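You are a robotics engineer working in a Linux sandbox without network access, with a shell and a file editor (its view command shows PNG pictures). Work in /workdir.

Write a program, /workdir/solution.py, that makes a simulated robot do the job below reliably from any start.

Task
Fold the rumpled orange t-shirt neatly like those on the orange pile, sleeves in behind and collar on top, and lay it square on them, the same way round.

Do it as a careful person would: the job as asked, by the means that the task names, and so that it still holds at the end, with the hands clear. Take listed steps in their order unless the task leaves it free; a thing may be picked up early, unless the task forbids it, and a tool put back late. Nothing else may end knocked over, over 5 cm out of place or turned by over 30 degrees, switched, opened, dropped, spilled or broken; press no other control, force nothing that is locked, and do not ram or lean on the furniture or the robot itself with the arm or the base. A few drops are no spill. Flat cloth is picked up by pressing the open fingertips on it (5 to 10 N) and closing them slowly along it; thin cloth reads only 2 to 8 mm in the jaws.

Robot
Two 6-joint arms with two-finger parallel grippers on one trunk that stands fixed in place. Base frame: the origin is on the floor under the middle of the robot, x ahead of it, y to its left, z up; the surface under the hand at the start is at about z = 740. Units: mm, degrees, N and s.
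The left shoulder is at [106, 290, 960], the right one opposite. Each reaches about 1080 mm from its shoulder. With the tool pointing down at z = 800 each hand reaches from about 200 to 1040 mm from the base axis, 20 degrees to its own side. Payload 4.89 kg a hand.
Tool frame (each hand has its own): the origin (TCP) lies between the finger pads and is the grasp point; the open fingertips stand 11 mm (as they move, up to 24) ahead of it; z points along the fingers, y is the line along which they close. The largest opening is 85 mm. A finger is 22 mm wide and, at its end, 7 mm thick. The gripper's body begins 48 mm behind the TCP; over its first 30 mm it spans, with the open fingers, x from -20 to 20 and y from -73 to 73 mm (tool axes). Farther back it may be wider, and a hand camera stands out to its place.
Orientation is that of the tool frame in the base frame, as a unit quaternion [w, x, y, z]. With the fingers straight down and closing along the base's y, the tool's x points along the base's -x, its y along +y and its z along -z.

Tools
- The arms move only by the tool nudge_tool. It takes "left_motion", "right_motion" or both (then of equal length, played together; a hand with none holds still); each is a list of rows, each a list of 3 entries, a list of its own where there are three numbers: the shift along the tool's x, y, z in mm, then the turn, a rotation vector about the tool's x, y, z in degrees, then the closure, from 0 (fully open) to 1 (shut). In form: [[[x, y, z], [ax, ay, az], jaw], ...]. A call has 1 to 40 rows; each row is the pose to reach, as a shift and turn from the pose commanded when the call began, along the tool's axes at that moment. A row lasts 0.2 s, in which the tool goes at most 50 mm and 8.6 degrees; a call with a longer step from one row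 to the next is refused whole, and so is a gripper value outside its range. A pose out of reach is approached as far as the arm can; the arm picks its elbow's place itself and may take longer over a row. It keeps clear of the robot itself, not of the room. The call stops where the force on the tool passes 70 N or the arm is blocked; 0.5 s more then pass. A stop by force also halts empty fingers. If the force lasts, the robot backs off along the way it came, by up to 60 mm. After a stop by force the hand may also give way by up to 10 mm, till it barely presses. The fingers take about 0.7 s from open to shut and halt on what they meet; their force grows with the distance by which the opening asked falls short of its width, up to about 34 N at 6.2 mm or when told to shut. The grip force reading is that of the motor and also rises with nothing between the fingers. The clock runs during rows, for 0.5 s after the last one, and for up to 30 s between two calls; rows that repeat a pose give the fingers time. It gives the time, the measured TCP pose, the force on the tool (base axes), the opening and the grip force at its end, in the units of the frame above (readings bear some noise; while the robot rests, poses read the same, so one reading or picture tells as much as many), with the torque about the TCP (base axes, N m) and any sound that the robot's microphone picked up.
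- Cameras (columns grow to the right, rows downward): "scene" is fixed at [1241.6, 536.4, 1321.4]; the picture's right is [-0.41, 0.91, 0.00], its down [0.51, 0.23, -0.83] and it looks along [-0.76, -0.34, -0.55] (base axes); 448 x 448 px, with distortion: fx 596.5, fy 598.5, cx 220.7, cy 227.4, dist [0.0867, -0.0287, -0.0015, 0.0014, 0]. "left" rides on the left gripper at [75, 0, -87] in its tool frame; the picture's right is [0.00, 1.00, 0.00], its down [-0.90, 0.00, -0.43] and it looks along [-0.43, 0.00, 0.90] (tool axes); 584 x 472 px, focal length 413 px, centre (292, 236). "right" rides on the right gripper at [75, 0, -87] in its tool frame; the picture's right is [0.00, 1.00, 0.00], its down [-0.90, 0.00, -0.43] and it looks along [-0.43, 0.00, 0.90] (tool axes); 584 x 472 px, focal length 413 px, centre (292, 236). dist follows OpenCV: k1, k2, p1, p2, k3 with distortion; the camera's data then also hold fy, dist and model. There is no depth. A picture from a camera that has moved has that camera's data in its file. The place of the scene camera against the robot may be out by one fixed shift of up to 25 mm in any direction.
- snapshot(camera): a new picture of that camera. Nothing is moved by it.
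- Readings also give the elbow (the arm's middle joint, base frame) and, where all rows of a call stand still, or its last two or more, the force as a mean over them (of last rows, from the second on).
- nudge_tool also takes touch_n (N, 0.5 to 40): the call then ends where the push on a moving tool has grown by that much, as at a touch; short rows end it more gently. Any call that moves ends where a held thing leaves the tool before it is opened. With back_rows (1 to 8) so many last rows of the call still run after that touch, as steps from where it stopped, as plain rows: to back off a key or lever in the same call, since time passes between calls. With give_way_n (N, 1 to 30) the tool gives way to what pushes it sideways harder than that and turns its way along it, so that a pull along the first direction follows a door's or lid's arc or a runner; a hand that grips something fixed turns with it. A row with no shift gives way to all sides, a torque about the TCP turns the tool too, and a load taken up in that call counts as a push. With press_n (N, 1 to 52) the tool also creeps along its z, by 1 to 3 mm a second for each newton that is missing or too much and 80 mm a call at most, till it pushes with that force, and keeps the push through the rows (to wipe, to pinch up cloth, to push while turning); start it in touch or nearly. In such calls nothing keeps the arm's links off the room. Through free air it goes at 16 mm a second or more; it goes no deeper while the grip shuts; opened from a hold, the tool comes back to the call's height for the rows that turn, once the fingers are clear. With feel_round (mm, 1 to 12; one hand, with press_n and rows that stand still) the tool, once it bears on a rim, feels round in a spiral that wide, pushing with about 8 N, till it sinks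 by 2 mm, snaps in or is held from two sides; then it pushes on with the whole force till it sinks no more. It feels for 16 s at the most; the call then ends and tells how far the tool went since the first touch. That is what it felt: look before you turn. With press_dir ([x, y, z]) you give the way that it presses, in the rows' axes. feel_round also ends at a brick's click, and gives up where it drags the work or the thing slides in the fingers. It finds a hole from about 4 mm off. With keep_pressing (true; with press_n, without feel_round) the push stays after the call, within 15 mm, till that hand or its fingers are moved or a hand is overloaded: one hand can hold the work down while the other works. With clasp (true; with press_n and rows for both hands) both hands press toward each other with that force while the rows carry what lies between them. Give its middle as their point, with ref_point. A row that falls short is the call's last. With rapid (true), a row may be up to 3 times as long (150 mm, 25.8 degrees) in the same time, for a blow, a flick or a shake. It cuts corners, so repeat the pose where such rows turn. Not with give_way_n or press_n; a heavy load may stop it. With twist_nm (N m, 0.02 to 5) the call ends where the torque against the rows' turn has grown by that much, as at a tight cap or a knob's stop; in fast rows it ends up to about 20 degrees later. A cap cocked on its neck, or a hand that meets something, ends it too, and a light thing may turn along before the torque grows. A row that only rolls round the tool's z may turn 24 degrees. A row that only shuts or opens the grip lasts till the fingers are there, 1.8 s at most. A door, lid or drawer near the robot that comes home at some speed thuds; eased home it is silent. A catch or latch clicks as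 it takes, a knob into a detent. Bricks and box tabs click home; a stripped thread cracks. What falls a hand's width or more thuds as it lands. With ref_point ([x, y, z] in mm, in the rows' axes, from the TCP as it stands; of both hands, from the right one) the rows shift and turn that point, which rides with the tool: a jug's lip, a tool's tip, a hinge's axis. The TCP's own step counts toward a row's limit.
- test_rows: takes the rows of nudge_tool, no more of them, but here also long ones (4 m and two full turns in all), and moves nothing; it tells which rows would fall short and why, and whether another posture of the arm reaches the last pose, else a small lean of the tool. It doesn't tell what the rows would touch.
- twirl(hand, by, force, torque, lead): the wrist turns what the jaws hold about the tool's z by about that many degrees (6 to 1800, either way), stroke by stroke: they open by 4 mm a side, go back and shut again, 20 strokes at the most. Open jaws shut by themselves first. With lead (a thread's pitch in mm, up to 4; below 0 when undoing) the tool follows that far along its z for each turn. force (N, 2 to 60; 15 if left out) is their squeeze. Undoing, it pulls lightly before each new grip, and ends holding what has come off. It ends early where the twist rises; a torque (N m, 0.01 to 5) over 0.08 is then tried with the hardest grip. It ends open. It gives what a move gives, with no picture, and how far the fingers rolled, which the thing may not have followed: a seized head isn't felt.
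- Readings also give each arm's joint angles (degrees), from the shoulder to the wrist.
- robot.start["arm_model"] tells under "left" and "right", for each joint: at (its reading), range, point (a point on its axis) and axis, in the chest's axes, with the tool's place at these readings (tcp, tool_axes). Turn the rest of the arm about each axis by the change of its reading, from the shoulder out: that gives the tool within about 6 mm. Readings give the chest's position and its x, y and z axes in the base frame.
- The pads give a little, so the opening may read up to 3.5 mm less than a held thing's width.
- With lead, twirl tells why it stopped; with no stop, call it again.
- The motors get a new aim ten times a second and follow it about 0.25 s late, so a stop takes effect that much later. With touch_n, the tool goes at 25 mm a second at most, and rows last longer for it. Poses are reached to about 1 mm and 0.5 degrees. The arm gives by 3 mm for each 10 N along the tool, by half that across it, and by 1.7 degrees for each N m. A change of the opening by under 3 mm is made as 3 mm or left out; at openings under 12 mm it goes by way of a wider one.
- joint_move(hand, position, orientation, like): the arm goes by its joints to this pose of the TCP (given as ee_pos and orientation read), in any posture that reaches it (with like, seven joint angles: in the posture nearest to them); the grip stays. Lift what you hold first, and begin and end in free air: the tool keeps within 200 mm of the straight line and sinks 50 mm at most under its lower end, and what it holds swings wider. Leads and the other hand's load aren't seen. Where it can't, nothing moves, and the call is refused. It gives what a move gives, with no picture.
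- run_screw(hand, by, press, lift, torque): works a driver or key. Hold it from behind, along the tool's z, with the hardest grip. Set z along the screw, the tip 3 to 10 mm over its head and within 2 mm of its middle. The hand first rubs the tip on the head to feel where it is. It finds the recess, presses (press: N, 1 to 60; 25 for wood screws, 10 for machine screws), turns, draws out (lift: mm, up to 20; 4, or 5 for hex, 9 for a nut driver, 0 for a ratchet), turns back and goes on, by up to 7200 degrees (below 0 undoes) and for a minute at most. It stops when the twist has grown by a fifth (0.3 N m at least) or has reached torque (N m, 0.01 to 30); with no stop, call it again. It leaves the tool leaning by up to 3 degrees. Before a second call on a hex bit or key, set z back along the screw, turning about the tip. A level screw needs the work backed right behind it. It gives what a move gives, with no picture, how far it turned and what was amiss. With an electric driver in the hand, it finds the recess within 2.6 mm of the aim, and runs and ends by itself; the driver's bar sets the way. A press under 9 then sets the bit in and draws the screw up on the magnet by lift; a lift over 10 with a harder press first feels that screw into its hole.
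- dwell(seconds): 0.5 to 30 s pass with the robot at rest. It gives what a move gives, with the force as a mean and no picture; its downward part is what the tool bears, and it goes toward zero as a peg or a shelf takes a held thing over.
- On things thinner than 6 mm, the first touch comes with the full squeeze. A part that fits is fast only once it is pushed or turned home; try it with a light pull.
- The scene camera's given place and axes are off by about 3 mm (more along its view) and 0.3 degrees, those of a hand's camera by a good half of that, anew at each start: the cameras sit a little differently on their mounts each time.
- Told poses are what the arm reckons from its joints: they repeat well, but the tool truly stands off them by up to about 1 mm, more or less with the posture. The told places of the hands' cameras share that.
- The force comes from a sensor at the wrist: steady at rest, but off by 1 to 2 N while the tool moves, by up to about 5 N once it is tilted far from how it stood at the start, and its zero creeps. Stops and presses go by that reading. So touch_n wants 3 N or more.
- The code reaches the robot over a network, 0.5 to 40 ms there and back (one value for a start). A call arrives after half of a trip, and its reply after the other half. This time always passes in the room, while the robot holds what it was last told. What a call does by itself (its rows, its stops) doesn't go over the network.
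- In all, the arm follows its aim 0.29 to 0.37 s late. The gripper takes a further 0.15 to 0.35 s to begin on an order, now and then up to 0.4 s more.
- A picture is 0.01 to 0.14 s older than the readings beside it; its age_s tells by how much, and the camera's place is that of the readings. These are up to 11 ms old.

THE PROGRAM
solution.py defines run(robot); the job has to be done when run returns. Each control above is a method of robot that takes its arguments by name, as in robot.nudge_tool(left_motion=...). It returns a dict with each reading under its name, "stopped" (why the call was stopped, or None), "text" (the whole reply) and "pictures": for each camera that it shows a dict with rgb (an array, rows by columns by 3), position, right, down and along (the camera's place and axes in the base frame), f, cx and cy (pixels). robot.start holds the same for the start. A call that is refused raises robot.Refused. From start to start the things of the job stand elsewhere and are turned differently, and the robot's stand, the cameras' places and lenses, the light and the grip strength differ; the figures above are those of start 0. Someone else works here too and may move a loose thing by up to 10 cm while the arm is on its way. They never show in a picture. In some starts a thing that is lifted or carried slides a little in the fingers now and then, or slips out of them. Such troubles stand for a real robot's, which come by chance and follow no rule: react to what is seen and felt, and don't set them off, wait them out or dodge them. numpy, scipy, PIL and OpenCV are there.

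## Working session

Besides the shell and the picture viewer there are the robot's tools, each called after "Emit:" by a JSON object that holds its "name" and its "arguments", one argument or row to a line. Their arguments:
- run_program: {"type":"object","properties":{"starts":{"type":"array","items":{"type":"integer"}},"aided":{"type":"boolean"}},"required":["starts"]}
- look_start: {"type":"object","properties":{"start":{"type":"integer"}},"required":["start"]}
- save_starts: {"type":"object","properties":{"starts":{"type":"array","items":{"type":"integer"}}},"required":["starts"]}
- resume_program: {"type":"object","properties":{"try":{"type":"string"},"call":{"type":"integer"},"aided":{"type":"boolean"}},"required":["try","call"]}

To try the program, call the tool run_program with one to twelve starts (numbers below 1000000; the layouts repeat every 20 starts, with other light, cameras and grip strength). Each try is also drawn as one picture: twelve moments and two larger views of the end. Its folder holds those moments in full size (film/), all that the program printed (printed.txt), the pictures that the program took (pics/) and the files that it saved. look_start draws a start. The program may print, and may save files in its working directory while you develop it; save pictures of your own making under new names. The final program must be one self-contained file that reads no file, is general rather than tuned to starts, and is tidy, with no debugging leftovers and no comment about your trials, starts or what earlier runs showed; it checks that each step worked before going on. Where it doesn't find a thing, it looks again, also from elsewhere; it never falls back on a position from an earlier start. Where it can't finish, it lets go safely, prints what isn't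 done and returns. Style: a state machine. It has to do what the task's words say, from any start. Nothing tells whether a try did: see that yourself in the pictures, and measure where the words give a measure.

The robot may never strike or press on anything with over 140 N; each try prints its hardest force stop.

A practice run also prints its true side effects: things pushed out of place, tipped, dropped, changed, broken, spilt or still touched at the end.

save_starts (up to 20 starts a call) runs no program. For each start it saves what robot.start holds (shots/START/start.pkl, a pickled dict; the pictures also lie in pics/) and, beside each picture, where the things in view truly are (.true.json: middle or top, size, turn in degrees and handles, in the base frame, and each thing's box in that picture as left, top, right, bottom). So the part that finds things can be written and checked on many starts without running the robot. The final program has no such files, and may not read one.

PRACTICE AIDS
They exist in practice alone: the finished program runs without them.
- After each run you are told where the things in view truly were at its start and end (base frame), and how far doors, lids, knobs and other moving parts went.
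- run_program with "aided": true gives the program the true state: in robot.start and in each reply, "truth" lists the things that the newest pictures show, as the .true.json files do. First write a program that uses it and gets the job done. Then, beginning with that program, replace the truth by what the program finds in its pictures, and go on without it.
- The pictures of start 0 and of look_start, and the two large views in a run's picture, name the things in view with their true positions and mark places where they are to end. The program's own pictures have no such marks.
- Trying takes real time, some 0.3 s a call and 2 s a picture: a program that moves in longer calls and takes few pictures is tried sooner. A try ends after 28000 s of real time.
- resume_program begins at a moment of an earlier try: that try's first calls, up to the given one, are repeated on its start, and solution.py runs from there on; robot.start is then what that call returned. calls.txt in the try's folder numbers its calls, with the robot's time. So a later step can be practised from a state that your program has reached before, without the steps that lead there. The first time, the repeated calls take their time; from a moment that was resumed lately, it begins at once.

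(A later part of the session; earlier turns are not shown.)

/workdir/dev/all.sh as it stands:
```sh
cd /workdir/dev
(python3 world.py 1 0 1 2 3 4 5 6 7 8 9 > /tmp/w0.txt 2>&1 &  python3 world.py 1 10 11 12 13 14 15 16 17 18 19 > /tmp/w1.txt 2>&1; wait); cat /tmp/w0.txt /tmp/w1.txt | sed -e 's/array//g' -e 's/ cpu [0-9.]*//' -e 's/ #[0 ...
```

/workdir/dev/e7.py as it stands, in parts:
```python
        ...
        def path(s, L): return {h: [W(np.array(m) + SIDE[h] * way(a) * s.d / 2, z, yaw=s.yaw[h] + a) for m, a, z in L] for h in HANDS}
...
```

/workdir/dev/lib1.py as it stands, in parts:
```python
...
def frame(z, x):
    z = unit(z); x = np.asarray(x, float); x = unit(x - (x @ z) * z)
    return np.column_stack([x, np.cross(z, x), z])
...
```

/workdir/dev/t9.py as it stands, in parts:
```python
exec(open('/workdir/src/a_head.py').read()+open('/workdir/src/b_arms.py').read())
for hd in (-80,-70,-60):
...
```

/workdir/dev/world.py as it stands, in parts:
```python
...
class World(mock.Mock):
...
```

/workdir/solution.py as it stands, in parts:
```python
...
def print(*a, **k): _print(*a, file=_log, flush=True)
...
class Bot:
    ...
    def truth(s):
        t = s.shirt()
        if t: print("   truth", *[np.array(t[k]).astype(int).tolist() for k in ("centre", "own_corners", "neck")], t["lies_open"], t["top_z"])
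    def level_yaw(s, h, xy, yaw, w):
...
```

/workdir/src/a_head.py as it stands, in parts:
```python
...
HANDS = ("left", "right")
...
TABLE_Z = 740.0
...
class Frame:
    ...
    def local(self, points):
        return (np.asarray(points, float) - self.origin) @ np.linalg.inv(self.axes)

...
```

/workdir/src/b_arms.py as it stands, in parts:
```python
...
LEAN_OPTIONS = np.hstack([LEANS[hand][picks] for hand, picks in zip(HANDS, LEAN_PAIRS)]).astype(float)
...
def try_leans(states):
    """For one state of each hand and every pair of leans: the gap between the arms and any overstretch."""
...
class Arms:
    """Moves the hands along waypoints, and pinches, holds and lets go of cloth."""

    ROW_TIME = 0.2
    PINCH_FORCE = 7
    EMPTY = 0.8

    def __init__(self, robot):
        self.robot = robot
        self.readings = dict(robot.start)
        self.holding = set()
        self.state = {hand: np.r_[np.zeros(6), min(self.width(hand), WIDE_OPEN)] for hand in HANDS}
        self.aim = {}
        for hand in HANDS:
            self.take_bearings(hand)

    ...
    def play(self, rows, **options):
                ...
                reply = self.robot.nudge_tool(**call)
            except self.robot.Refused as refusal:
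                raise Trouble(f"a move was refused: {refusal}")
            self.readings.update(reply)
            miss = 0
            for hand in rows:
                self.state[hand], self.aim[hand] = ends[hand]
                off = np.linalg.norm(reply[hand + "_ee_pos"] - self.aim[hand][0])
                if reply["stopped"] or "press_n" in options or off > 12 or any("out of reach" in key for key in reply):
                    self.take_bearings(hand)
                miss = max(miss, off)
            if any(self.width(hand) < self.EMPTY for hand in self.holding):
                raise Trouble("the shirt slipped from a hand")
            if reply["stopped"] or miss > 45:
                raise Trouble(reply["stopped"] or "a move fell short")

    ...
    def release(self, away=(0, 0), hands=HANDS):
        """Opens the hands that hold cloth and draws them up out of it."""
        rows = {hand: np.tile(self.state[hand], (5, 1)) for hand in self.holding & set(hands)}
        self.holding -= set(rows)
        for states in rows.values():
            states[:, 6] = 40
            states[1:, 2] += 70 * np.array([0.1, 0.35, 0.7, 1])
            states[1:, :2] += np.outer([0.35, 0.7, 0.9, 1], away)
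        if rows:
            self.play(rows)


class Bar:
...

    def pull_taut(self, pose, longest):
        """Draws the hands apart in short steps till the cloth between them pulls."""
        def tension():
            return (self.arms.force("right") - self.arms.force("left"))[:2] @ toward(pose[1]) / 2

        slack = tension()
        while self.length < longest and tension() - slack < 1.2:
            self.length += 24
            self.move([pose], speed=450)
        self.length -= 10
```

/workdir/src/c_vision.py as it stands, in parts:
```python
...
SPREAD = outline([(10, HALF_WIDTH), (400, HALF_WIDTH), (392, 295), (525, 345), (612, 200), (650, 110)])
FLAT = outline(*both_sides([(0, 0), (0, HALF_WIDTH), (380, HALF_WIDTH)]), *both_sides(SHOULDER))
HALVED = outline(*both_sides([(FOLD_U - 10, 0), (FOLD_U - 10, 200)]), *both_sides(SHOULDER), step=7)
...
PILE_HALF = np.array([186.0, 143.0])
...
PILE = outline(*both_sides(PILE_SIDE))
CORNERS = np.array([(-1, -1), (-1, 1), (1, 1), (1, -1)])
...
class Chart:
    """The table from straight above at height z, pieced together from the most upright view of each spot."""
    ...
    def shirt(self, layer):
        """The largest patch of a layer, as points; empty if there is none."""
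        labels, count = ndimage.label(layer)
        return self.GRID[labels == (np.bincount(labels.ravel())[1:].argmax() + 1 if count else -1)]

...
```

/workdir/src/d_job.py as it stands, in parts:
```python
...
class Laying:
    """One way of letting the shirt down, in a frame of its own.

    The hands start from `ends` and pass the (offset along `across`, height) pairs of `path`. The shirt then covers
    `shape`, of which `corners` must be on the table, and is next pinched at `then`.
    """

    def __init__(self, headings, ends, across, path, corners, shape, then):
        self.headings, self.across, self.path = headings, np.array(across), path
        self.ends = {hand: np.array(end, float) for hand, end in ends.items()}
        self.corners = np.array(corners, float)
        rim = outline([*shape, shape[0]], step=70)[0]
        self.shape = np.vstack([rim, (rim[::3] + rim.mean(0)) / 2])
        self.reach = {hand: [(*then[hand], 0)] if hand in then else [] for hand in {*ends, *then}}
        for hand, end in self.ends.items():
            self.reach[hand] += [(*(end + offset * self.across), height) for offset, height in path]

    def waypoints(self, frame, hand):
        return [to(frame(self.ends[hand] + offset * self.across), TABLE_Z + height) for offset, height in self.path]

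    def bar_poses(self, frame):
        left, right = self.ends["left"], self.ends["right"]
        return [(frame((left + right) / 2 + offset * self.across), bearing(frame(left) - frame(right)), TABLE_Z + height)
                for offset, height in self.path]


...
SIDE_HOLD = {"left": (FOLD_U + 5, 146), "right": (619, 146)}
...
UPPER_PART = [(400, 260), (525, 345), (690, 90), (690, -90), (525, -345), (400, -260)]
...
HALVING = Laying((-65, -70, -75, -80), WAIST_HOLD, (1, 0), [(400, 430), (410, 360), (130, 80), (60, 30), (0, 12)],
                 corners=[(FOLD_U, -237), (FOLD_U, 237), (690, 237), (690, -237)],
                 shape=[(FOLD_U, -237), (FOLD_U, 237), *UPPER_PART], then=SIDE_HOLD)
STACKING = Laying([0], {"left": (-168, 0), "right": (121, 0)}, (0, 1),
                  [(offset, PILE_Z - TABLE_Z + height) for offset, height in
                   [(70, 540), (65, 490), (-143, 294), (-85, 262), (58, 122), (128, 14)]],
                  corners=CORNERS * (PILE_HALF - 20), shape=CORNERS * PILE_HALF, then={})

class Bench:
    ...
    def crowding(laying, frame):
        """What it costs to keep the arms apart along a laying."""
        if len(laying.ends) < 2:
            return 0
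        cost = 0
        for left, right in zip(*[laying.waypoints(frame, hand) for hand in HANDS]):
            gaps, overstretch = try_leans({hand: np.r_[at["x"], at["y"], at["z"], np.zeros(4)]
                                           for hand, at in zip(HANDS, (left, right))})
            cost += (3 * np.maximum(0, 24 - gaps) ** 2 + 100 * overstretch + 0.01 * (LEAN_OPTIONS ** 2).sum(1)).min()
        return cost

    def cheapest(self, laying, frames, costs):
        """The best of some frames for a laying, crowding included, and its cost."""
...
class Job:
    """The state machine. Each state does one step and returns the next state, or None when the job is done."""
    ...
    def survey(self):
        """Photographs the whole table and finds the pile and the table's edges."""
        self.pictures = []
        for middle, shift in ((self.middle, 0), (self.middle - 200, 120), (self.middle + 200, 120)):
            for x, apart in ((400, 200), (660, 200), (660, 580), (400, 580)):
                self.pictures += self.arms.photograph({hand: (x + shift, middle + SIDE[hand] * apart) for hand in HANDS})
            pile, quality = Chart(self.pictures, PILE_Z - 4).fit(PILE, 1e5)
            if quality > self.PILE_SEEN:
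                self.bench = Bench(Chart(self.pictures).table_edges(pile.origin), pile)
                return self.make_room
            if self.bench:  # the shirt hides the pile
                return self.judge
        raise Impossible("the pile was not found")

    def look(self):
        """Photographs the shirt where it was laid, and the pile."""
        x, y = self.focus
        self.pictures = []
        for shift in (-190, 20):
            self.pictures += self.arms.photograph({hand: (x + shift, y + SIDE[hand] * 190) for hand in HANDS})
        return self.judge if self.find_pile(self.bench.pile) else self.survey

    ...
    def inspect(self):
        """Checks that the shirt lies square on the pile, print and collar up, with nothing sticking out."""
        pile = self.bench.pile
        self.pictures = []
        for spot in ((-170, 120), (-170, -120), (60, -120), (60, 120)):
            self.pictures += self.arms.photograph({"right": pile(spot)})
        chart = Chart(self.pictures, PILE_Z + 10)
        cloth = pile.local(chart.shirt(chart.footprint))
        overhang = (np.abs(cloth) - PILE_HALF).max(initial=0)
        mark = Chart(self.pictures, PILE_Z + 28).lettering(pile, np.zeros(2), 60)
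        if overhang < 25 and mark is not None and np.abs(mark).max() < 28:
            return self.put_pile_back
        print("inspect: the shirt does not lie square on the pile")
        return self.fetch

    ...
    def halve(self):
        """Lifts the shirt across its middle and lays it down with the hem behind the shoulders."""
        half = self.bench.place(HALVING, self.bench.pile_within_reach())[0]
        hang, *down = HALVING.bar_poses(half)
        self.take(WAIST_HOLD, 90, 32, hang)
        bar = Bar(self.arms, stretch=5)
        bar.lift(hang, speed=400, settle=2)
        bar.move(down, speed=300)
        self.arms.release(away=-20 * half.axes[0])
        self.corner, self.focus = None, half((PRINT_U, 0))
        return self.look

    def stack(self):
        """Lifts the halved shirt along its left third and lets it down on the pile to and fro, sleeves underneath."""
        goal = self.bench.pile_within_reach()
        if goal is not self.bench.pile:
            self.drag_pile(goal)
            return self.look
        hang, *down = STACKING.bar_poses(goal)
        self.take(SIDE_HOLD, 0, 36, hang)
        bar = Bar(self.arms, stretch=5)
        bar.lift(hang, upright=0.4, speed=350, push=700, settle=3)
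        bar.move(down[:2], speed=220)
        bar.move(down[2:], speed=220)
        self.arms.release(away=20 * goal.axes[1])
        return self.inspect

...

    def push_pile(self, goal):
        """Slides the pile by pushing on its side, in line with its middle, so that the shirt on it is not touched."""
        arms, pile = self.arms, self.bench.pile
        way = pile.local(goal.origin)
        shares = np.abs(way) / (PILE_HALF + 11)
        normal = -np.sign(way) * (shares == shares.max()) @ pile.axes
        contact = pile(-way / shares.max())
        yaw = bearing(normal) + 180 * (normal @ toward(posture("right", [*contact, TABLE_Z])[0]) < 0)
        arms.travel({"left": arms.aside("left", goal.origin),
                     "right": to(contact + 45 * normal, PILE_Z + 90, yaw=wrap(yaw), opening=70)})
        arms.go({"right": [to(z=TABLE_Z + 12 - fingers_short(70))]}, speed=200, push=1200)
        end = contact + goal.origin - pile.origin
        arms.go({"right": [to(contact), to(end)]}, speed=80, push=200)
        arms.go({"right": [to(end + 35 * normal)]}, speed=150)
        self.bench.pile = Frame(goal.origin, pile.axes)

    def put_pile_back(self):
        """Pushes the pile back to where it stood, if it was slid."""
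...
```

```bash
cd /workdir/dev; python3 - <<'E'
p='/workdir/src/d_job.py'; s=open(p).read()
s=s.replace('''    The hands start from `ends` and pass the (offset along `across`, height) pairs of `path`. The shirt then covers
    `shape`, of which `corners` must be on the table, and is next pinched at `then`.
    """

    def __init__(self, headings, ends, across, path, corners, shape, then):
        self.headings, self.across, self.path = headings, np.array(across), path
''','''    The hands pass the (offset from `ends` along `across`, height) pairs of `path`, and draw off by `away`.
    The shirt then covers `shape`, of which `corners` must be on the table, and is next pinched at `then`.
    """

    def __init__(self, headings, ends, across, path, corners, shape, then, away=0):
        self.headings, self.across, self.path, self.away = headings, np.array(across), path, away
''')
s=s.replace('''        cost = 0
        for left, right in zip(*[laying.waypoints(frame, hand) for hand in HANDS]):
            gaps, overstretch = try_leans({hand: np.r_[at["x"], at["y"], at["z"], np.zeros(4)]
                                           for hand, at in zip(HANDS, (left, right))})
            cost += (3 * np.maximum(0, 24 - gaps) ** 2 + 100 * overstretch + 0.01 * (LEAN_OPTIONS ** 2).sum(1)).min()
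        return cost
''','''        cost = 0
        for offset, height in [*laying.path, np.add(laying.path[-1], (laying.away, Arms.DRAW_UP))]:
            gaps, overstretch = try_leans({hand: np.r_[frame(end + offset * laying.across), TABLE_Z + height, np.zeros(4)]
                                           for hand, end in laying.ends.items()})
            leaning = (0.01 if height > 160 else 0.5) * (LEAN_OPTIONS ** 2).sum(1)
            cost += (3 * np.maximum(0, 26 - gaps) ** 2 + 100 * overstretch + leaning).min()
        return cost
''')
s=s.replace("*UPPER_PART], then=SIDE_HOLD)","*UPPER_PART], then=SIDE_HOLD, away=-20)").replace("shape=CORNERS * PILE_HALF, then={})","shape=CORNERS * PILE_HALF, then={}, away=20)")
s=s.replace("away=-20 * half.axes[0]","away=HALVING.away * half.axes[0]").replace("away=20 * goal.axes[1]","away=STACKING.away * goal.axes[1]")
open(p,'w').write(s)
p='/workdir/src/b_arms.py'; s=open(p).read()
s=s.replace("    EMPTY = 0.8\n","    EMPTY = 0.8\n    DRAW_UP = 70\n").replace("+= 70 * np.array","+= self.DRAW_UP * np.array")
open(p,'w').write(s)
E
cat > hook.py <<'E'


# ---- development hook
import time as _time, pickle as _pickle
_log = open("log.txt", "w"); _t0 = _time.time(); _count = dict(calls=0, holds=0, saved=0)
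def _say(*a): print(*a, file=_log, flush=True)
def _truth(arms):
    return [t for t in arms.readings.get("truth", []) if "neck" in t]
class _Spy:
    def __init__(s, robot): s.robot = robot; s.start = robot.start; s.Refused = robot.Refused; s.last = dict(robot.start)
    def nudge_tool(s, **k):
        r = s.robot.nudge_tool(**k); _count["calls"] += 1; s.last.update(r)
        for key in r:
            if "out of reach" in key or "short" in key: _say("   !", key, r[key])
        if r["stopped"]: _say("   stopped", r["stopped"])
        return r
    def snapshot(s, **k):
        r = s.robot.snapshot(**k); _count["calls"] += 1; s.last.update(r); return r
def _line(arms, tag):
    r = arms.readings
    _say(f"#{_count['calls']} [{r['clock']:.0f}s {_time.time() - _t0:.0f}r] {tag}", *[f"{h[0]}:{arms.state[h][:6].round().astype(int).tolist()} w{r[h + '_width']}" for h in HANDS])
def _wrap_state(name):
    f = getattr(Job, name)
    def g(self):
        if name in ("unfold", "flatten", "halve", "stack", "fetch"):
            _count["holds"] += 1
            if _count["holds"] > MOST_HOLDS or name in STOP_AT: _say("dev stop at", name); raise SystemExit
        try: nxt = f(self)
        except Trouble as e: _line(self.arms, f"{name} TROUBLE {e}"); raise
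        _line(self.arms, f"{name} -> {nxt and nxt.__name__}")
        if name in ("judge", "inspect"):
            truth = self.arms.robot.last.get("truth", []); _count["saved"] += 1
            _pickle.dump((self.pictures, truth, (self.bench.pile.origin, self.bench.pile.axes)), open(f"look{_count['saved']}_{name}.pkl", "wb"))
            _say("   pile", self.bench.pile.origin.round(), round(self.bench.pile.heading, 1), [(t["centre"][:2], t["yaw"] + 90) for t in truth if "yaw" in t])
            if name == "judge" and nxt.__name__ != "unfold": _say("   frame", self.shirt.origin.round(), round(self.shirt.heading), np.linalg.norm(self.shirt.axes, axis=1).round(2), self.side)
            for t in truth:
                if "neck" in t:
                    F = self.bench.pile if name == "inspect" else self.shirt
                    _say("   truth", *[F.local(np.array(t[k])[..., :2]).round().astype(int).tolist() for k in ("centre", "own_corners", "neck", "corners")], t["lies_open"], t["top_z"])
        return nxt
    g.__name__ = name; setattr(Job, name, g)
for _n in ("survey", "look", "judge", "inspect", "unfold", "flatten", "halve", "stack", "make_room", "put_pile_back", "fetch", "recover"): _wrap_state(_n)
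def _wrap_arm(cls, name):
    f = getattr(cls, name)
    def g(self, *a, **k):
        r = f(self, *a, **k); _line(getattr(self, "arms", self), f"  {name} {round(self.length) if cls is Bar else ''}"); return r
    setattr(cls, name, g)
for _c, _n in ((Arms, "pinch"), (Arms, "release"), (Bar, "lift"), (Bar, "pull_taut"), (Job, "drag_pile"), (Job, "push_pile")): _wrap_arm(_c, _n)
_refine, _fit, _lettering = Chart.refine, Chart.fit, Chart.lettering
def _fit_(self, shape, *a):
    f, q = _fit(self, shape, *a); _say("     fit", {id(PILE): "pile", id(FLAT): "flat", id(HALVED): "halved", id(SPREAD): "spread"}[id(shape)], round(q, 2)); return f, q
def _lettering_(self, *a):
    r = _lettering(self, *a); _say("     print", None if r is None else r.round()); return r
Chart.fit, Chart.lettering = _fit_, _lettering_
_find = Job.find_pile
def _find_(self, *a):
    r = _find(self, *a); _say("     find_pile", r, self.bench.pile.origin.round(), round(self.bench.pile.heading, 1)); return r
Job.find_pile = _find_
MOST_HOLDS, STOP_AT = 6, ("fetch",)
def run(robot):
    job = Job(_Spy(robot))
    try: job.run()
    except SystemExit: job.put_pile_back() if not job.arms.holding else None
    print("sim", job.arms.readings["clock"], "real", round(_time.time() - _t0))
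E
cat > build.sh <<'E'
cd /workdir/src; cat a_head.py b_arms.py c_vision.py d_job.py > ../solution.py
for f in "$@"; do cat /workdir/dev/$f >> ../solution.py; done
python3 -m py_compile ../solution.py
E
bash all.sh | grep -v -E "unfold|flatten"; bash build.sh hook.py
cat > hooktest.py <<'E'
import world,os,sys
os.chdir('/tmp'); exec(open('/workdir/dev/hook.py').read(),world.__dict__)
w=world.World(6); world.MOST_HOLDS=1; world.run(w); print(open('/tmp/log.txt').read())
E
python3 hooktest.py
```

```text
layout 0
 drag [ -45. -307.]
 halve 95s (([659., 251.]), -75, 189) l[872, 252]y-0 r[453, 252]y-0
 stack 118s (88, 6) l[801, 284]y-75 r[875, 9]y-75t2l0
 push [ 45. 307.]
layout 1
start 1 call 60 CLOSE 6 [780. 422. 825.] [371. 312. 825.]
 halve 80s (([587., 351.]), -75, 162) l[812, 340]y-0 r[393, 340]y-0t0l10
 stack 103s (88, 7) l[729, 384]y-75 r[803, 109]y-75
layout 2
 halve 81s (([595., 217.]), -80, 94) l[812, -88]y-0 r[393, -88]y-0
 drag [ 18. 360.]
 stack 95s r[732, -764]y-38
 stack 119s (87, 10) l[739, 237]y-80 r[789, -43]y-80
 push [ -19. -360.]
layout 3
 halve 80s (([557., 301.]), -65, 106) l[812, 246]y0 r[393, 246]y0
 drag [-19. 98.]
 stack 91s r[566, -385]y-12
 stack 115s (69, 38) l[691, 358]y-65 r[812, 100]y-65
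 push [ 19. -98.]
layout 4
 halve 80s (([545., 315.]), -65, 86) l[812, 296]y-0 r[393, 296]y-0
 stack 103s (141, 62) l[679, 372]y-65 r[800, 114]y-65
layout 5
 halve 80s (([545., 311.]), -65, 99) l[812, 292]y-0 r[393, 292]y-0
 stack 103s (84, 22) l[679, 368]y-65 r[800, 110]y-65
layout 6
 halve 80s (([591., 296.]), -70, 93) l[812, 288]y-0 r[393, 288]y-0
 stack 103s (84, 7) l[730, 342]y-70 r[828, 74]y-70
layout 7
 halve 80s (([591., 286.]), -70, 86) l[812, 290]y-0 r[393, 290]y-0
 stack 104s (81, 6) l[730, 332]y-70 r[827, 64]y-70
layout 8
 halve 80s (([543., 370.]), -70, 224) l[812, 266]y-0 r[393, 266]y-0
 drag [-68. 167.]
 stack 92s r[639, -385]y-10
 stack 116s (70, 22) l[682, 416]y-70 r[780, 148]y-70t1l0
 push [ 68. -167.]
layout 9
 halve 80s (([659., 299.]), -75, 277) l[872, 240]y-0t10l0 r[453, 240]y-0
 drag [-21. 56.]
 stack 90s r[729, -333]y-4
 stack 114s (81, 14) l[803, 333]y-75 r[876, 57]y49t7l0
 push [ 20. -56.]
layout 10
 halve 80s (([591., 296.]), -70, 86) l[812, 288]y-0 r[393, 288]y-0
 stack 103s (81, 5) l[730, 342]y-70 r[828, 74]y-70
layout 11
 halve 80s (([611., 277.]), -75, 161) l[824, 302]y-0 r[405, 302]y-0
 stack 102s (90, 7) l[754, 311]y-75 r[828, 35]y-75
layout 12
 halve 80s (([545., 311.]), -65, 101) l[812, 292]y-0 r[393, 292]y-0
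start 12 call 73 CLOSE 7 [ 514. -340. 1213.] [ 786. -272. 1216.]
 stack 104s (78, 19) l[679, 368]y-65 r[800, 110]y-65
layout 13
 halve 80s (([587., 251.]), -75, 78) l[812, 252]y0 r[393, 252]y0
 stack 104s (73, 37) l[729, 284]y-75 r[803, 9]y-75
layout 14
 halve 80s (([551., 225.]), -75, 168) l[812, -98]y-0 r[393, -98]y-0
 drag [ 17. 480.]
 stack 96s r[659, -795]y-43
start 14 call 84 CLOSE 4 [ 526. -378. 1201.] [ 800. -316. 1204.]
 stack 120s (81, 23) l[693, 258]y-75 r[767, -17]y-75
 push [ -17. -480.]
layout 15
 halve 80s (([659., 305.]), -75, 287) l[872, 139]y0 r[453, 138]y0t0l10
 drag [-46. 215.]
 stack 92s r[933, -500]y-14
 stack 115s (94, 60) l[803, 339]y-75 r[876, 63]y47t8l0
 push [ 46. -215.]
layout 16
 halve 80s (([603., 278.]), -70, 106) l[884, 138]y0 r[465, 138]y0t0l10
 drag [ 2. 160.]
 stack 91s r[794, -481]y-15
 stack 115s (88, 17) l[742, 324]y-70 r[839, 56]y-70
 push [ -2. -160.]
layout 17
 halve 80s (([591., 286.]), -70, 79) l[812, 231]y0 r[393, 230]y0
 drag [ 3. 60.]
 stack 90s r[545, -386]y-12
 stack 114s (69, 28) l[730, 332]y-70 r[827, 64]y-70
 push [ -3. -60.]
layout 18
 halve 80s (([631., 207.]), -80, 80) l[836, 202]y0 r[417, 202]y0
 stack 104s (79, 29) l[775, 227]y-80 r[825, -53]y-80
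layout 19
 halve 80s (([603., 274.]), -70, 124) l[824, 278]y-0 r[405, 278]y-0
 stack 104s (81, 14) l[742, 320]y-70 r[839, 52]y-70
sim 40.0 real 15
     fit pile 0.98
#12 [7s 4r] survey -> make_room l:[400, 565, 1260, 0, 0, 0] w85.0 r:[400, -595, 1260, 0, 0, 0] w85.0
#12 [7s 6r] make_room -> judge l:[400, 565, 1260, 0, 0, 0] w85.0 r:[400, -595, 1260, 0, 0, 0] w85.0
     fit halved 0.24
     fit flat 0.17
     fit spread 0.33
#12 [7s 9r] judge -> unfold l:[400, 565, 1260, 0, 0, 0] w85.0 r:[400, -595, 1260, 0, 0, 0] w85.0
   pile [ 754. -337.] -12.8 []
#15 [13s 11r]   pinch  l:[432, 79, 742, -30, 0, 0] w3.0 r:[420, -450, 1100, 0, 0, 0] w85.0
#22 [28s 12r]   pinch  l:[502, 709, 876, -30, 0, 0] w3.0 r:[536, -94, 741, 0, 0, 0] w3.0
#23 [30s 12r]   lift 804 l:[863, 618, 1246, -37, 0, 0] w3.0 r:[793, -182, 1246, -7, 0, 0] w3.0
#23 [30s 12r]   pull_taut 794 l:[863, 618, 1246, -37, 0, 0] w3.0 r:[793, -182, 1246, -7, 0, 0] w3.0
#25 [35s 12r]   release  l:[405, 653, 822, -37, 0, 0] w40.0 r:[335, -137, 822, -7, 0, 0] w40.0
#25 [35s 12r] unfold -> look l:[405, 653, 822, -37, 0, 0] w40.0 r:[335, -137, 822, -7, 0, 0] w40.0
     find_pile True [ 755. -335.] -13.1
#33 [40s 12r] look -> judge l:[420, 450, 1100, 0, 0, 0] w85.0 r:[618, -306, 1260, 0, 0, 0] w85.0
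     fit halved 0.24
     fit flat 0.17
     fit spread 0.33
#33 [40s 15r] judge -> unfold l:[420, 450, 1100, 0, 0, 0] w85.0 r:[618, -306, 1260, 0, 0, 0] w85.0
   pile [ 755. -335.] -13.1 []
dev stop at unfold
#33 [40s 15r] put_pile_back -> None l:[420, 450, 1100, 0, 0, 0] w85.0 r:[618, -306, 1260, 0, 0, 0] w85.0
```

Emit:
{"name": "run_program", "arguments": {
  "starts": [60,61,62,66,69,77],
  "aided": true
}}

```text
start 60: the program ran to its end; ended at 173 s after 104 calls; force stops 0; side effects: none; picture: runs/019_start60/film.png
truly, at the start (base frame, mm): orange t-shirt middle [831.0, 311.0, 781.0], its own corners (two of the hem, then the upper outer ends) [[725.0, 407.0, 742.0], [839.0, 327.0, 741.0], [721.0, 276.0, 743.0], [800.0, 411.0, 741.0]], the middle of its top edge [955.0, 245.0, 749.0], 13% lying open; folded orange t-shirt middle [722.0, -2.0, 769.0], turned -98.0 degrees; folded orange t-shirt middle [737.0, -14.0, 749.0], turned -101.0 degrees
truly, at the end (base frame, mm): orange t-shirt middle [667.0, -7.0, 790.0], its own corners (two of the hem, then the upper outer ends) [[524.0, -108.0, 747.0], [562.0, 78.0, 780.0], [783.0, -14.0, 780.0], [746.0, -27.0, 816.0]], the middle of its top edge [875.0, -33.0, 798.0], 35% lying open
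inspect: the shirt does not lie square on the pile
sim 173.4 real 1181

start 61: the program ran to its end; ended at 146 s after 84 calls; force stops 0; side effects: none; picture: runs/019_start61/film.png
truly, at the start (base frame, mm): orange t-shirt middle [665.0, 48.0, 781.0], its own corners (two of the hem, then the upper outer ends) [[544.0, 124.0, 742.0], [669.0, 66.0, 741.0], [562.0, -5.0, 743.0], [617.0, 142.0, 741.0]], the middle of its top edge [798.0, 5.0, 749.0], 13% lying open
truly, at the end (base frame, mm): orange t-shirt middle [774.0, -235.0, 791.0], its own corners (two of the hem, then the upper outer ends) [[631.0, -363.0, 755.0], [680.0, -82.0, 784.0], [858.0, -225.0, 780.0], [868.0, -287.0, 806.0]], the middle of its top edge [994.0, -245.0, 793.0], 33% lying open; folded orange t-shirt middle [827.0, -229.0, 769.0], turned -93.0 degrees; folded orange t-shirt middle [844.0, -242.0, 749.0], turned -96.0 degrees
inspect: the shirt does not lie square on the pile
sim 145.8 real 1116

start 62: the program ran to its end; ended at 184 s after 109 calls; force stops 0; side effects: none; picture: runs/019_start62/film.png
truly, at the start (base frame, mm): orange t-shirt middle [692.0, -400.0, 781.0], its own corners (two of the hem, then the upper outer ends) [[550.0, -415.0, 742.0], [685.0, -383.0, 741.0], [645.0, -505.0, 743.0], [597.0, -355.0, 741.0]], the middle of its top edge [824.0, -351.0, 749.0], 13% lying open
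truly, at the end (base frame, mm): orange t-shirt middle [665.0, -756.0, 792.0], its own corners (two of the hem, then the upper outer ends) [[516.0, -797.0, 745.0], [598.0, -604.0, 787.0], [762.0, -740.0, 780.0], [729.0, -829.0, 803.0]], the middle of its top edge [874.0, -813.0, 781.0], 32% lying open
inspect: the shirt does not lie square on the pile
sim 183.7 real 1188

start 66: the program ran to its end; ended at 264 s after 158 calls; force stops 1, the hardest at 70 N; side effects: none; picture: runs/019_start66/film.png
truly, at the start (base frame, mm): orange t-shirt middle [548.0, 1.0, 781.0], its own corners (two of the hem, then the upper outer ends) [[429.0, 81.0, 742.0], [553.0, 19.0, 741.0], [443.0, -49.0, 743.0], [503.0, 97.0, 741.0]], the middle of its top edge [680.0, -46.0, 749.0], 13% lying open; folded orange t-shirt middle [755.0, -335.0, 769.0], turned -103.0 degrees; folded orange t-shirt middle [768.0, -342.0, 749.0], turned -106.0 degrees
truly, at the end (base frame, mm): orange t-shirt middle [496.0, 213.0, 747.0], its own corners (two of the hem, then the upper outer ends) [[421.0, 635.0, 754.0], [763.0, 413.0, 742.0], [642.0, -80.0, 744.0], [621.0, 177.0, 741.0]], the middle of its top edge [356.0, -73.0, 742.0], 60% lying open
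flatten: stopped in row 13 (left hand): the force on the tool passed its limit at 70 N (the readings are from after the stop); the commanded pose is now the measured one
sim 264.3 real 2200

start 69: the program ran to its end; ended at 174 s after 113 calls; force stops 0; side effects: none; picture: runs/019_start69/film.png
truly, at the start (base frame, mm): orange t-shirt middle [760.0, -54.0, 781.0], its own corners (two of the hem, then the upper outer ends) [[648.0, 34.0, 742.0], [767.0, -37.0, 741.0], [653.0, -96.0, 743.0], [723.0, 44.0, 741.0]], the middle of its top edge [888.0, -112.0, 749.0], 13% lying open; folded orange t-shirt middle [730.0, -335.0, 769.0], turned -70.0 degrees; folded orange t-shirt middle [745.0, -340.0, 749.0], turned -72.0 degrees
truly, at the end (base frame, mm): orange t-shirt middle [684.0, 150.0, 750.0], its own corners (two of the hem, then the upper outer ends) [[905.0, 52.0, 745.0], [515.0, -9.0, 742.0], [518.0, 20.0, 777.0], [944.0, 156.0, 758.0]], the middle of its top edge [674.0, -36.0, 747.0], 45% lying open
sim 174.0 real 1194

start 77: the program ran to its end; ended at 164 s after 95 calls; force stops 0; side effects: none; picture: runs/019_start77/film.png
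truly, at the start (base frame, mm): orange t-shirt middle [628.0, -61.0, 781.0], its own corners (two of the hem, then the upper outer ends) [[521.0, 33.0, 742.0], [636.0, -45.0, 741.0], [519.0, -98.0, 743.0], [596.0, 39.0, 741.0]], the middle of its top edge [753.0, -125.0, 749.0], 13% lying open; folded orange t-shirt middle [545.0, -388.0, 769.0], turned -93.0 degrees
truly, at the end (base frame, mm): orange t-shirt middle [485.0, -360.0, 791.0], its own corners (two of the hem, then the upper outer ends) [[348.0, -484.0, 761.0], [403.0, -214.0, 782.0], [577.0, -313.0, 780.0], [551.0, -402.0, 798.0]], the middle of its top edge [701.0, -385.0, 788.0], 32% lying open
inspect: the shirt does not lie square on the pile
sim 163.8 real 1144
```

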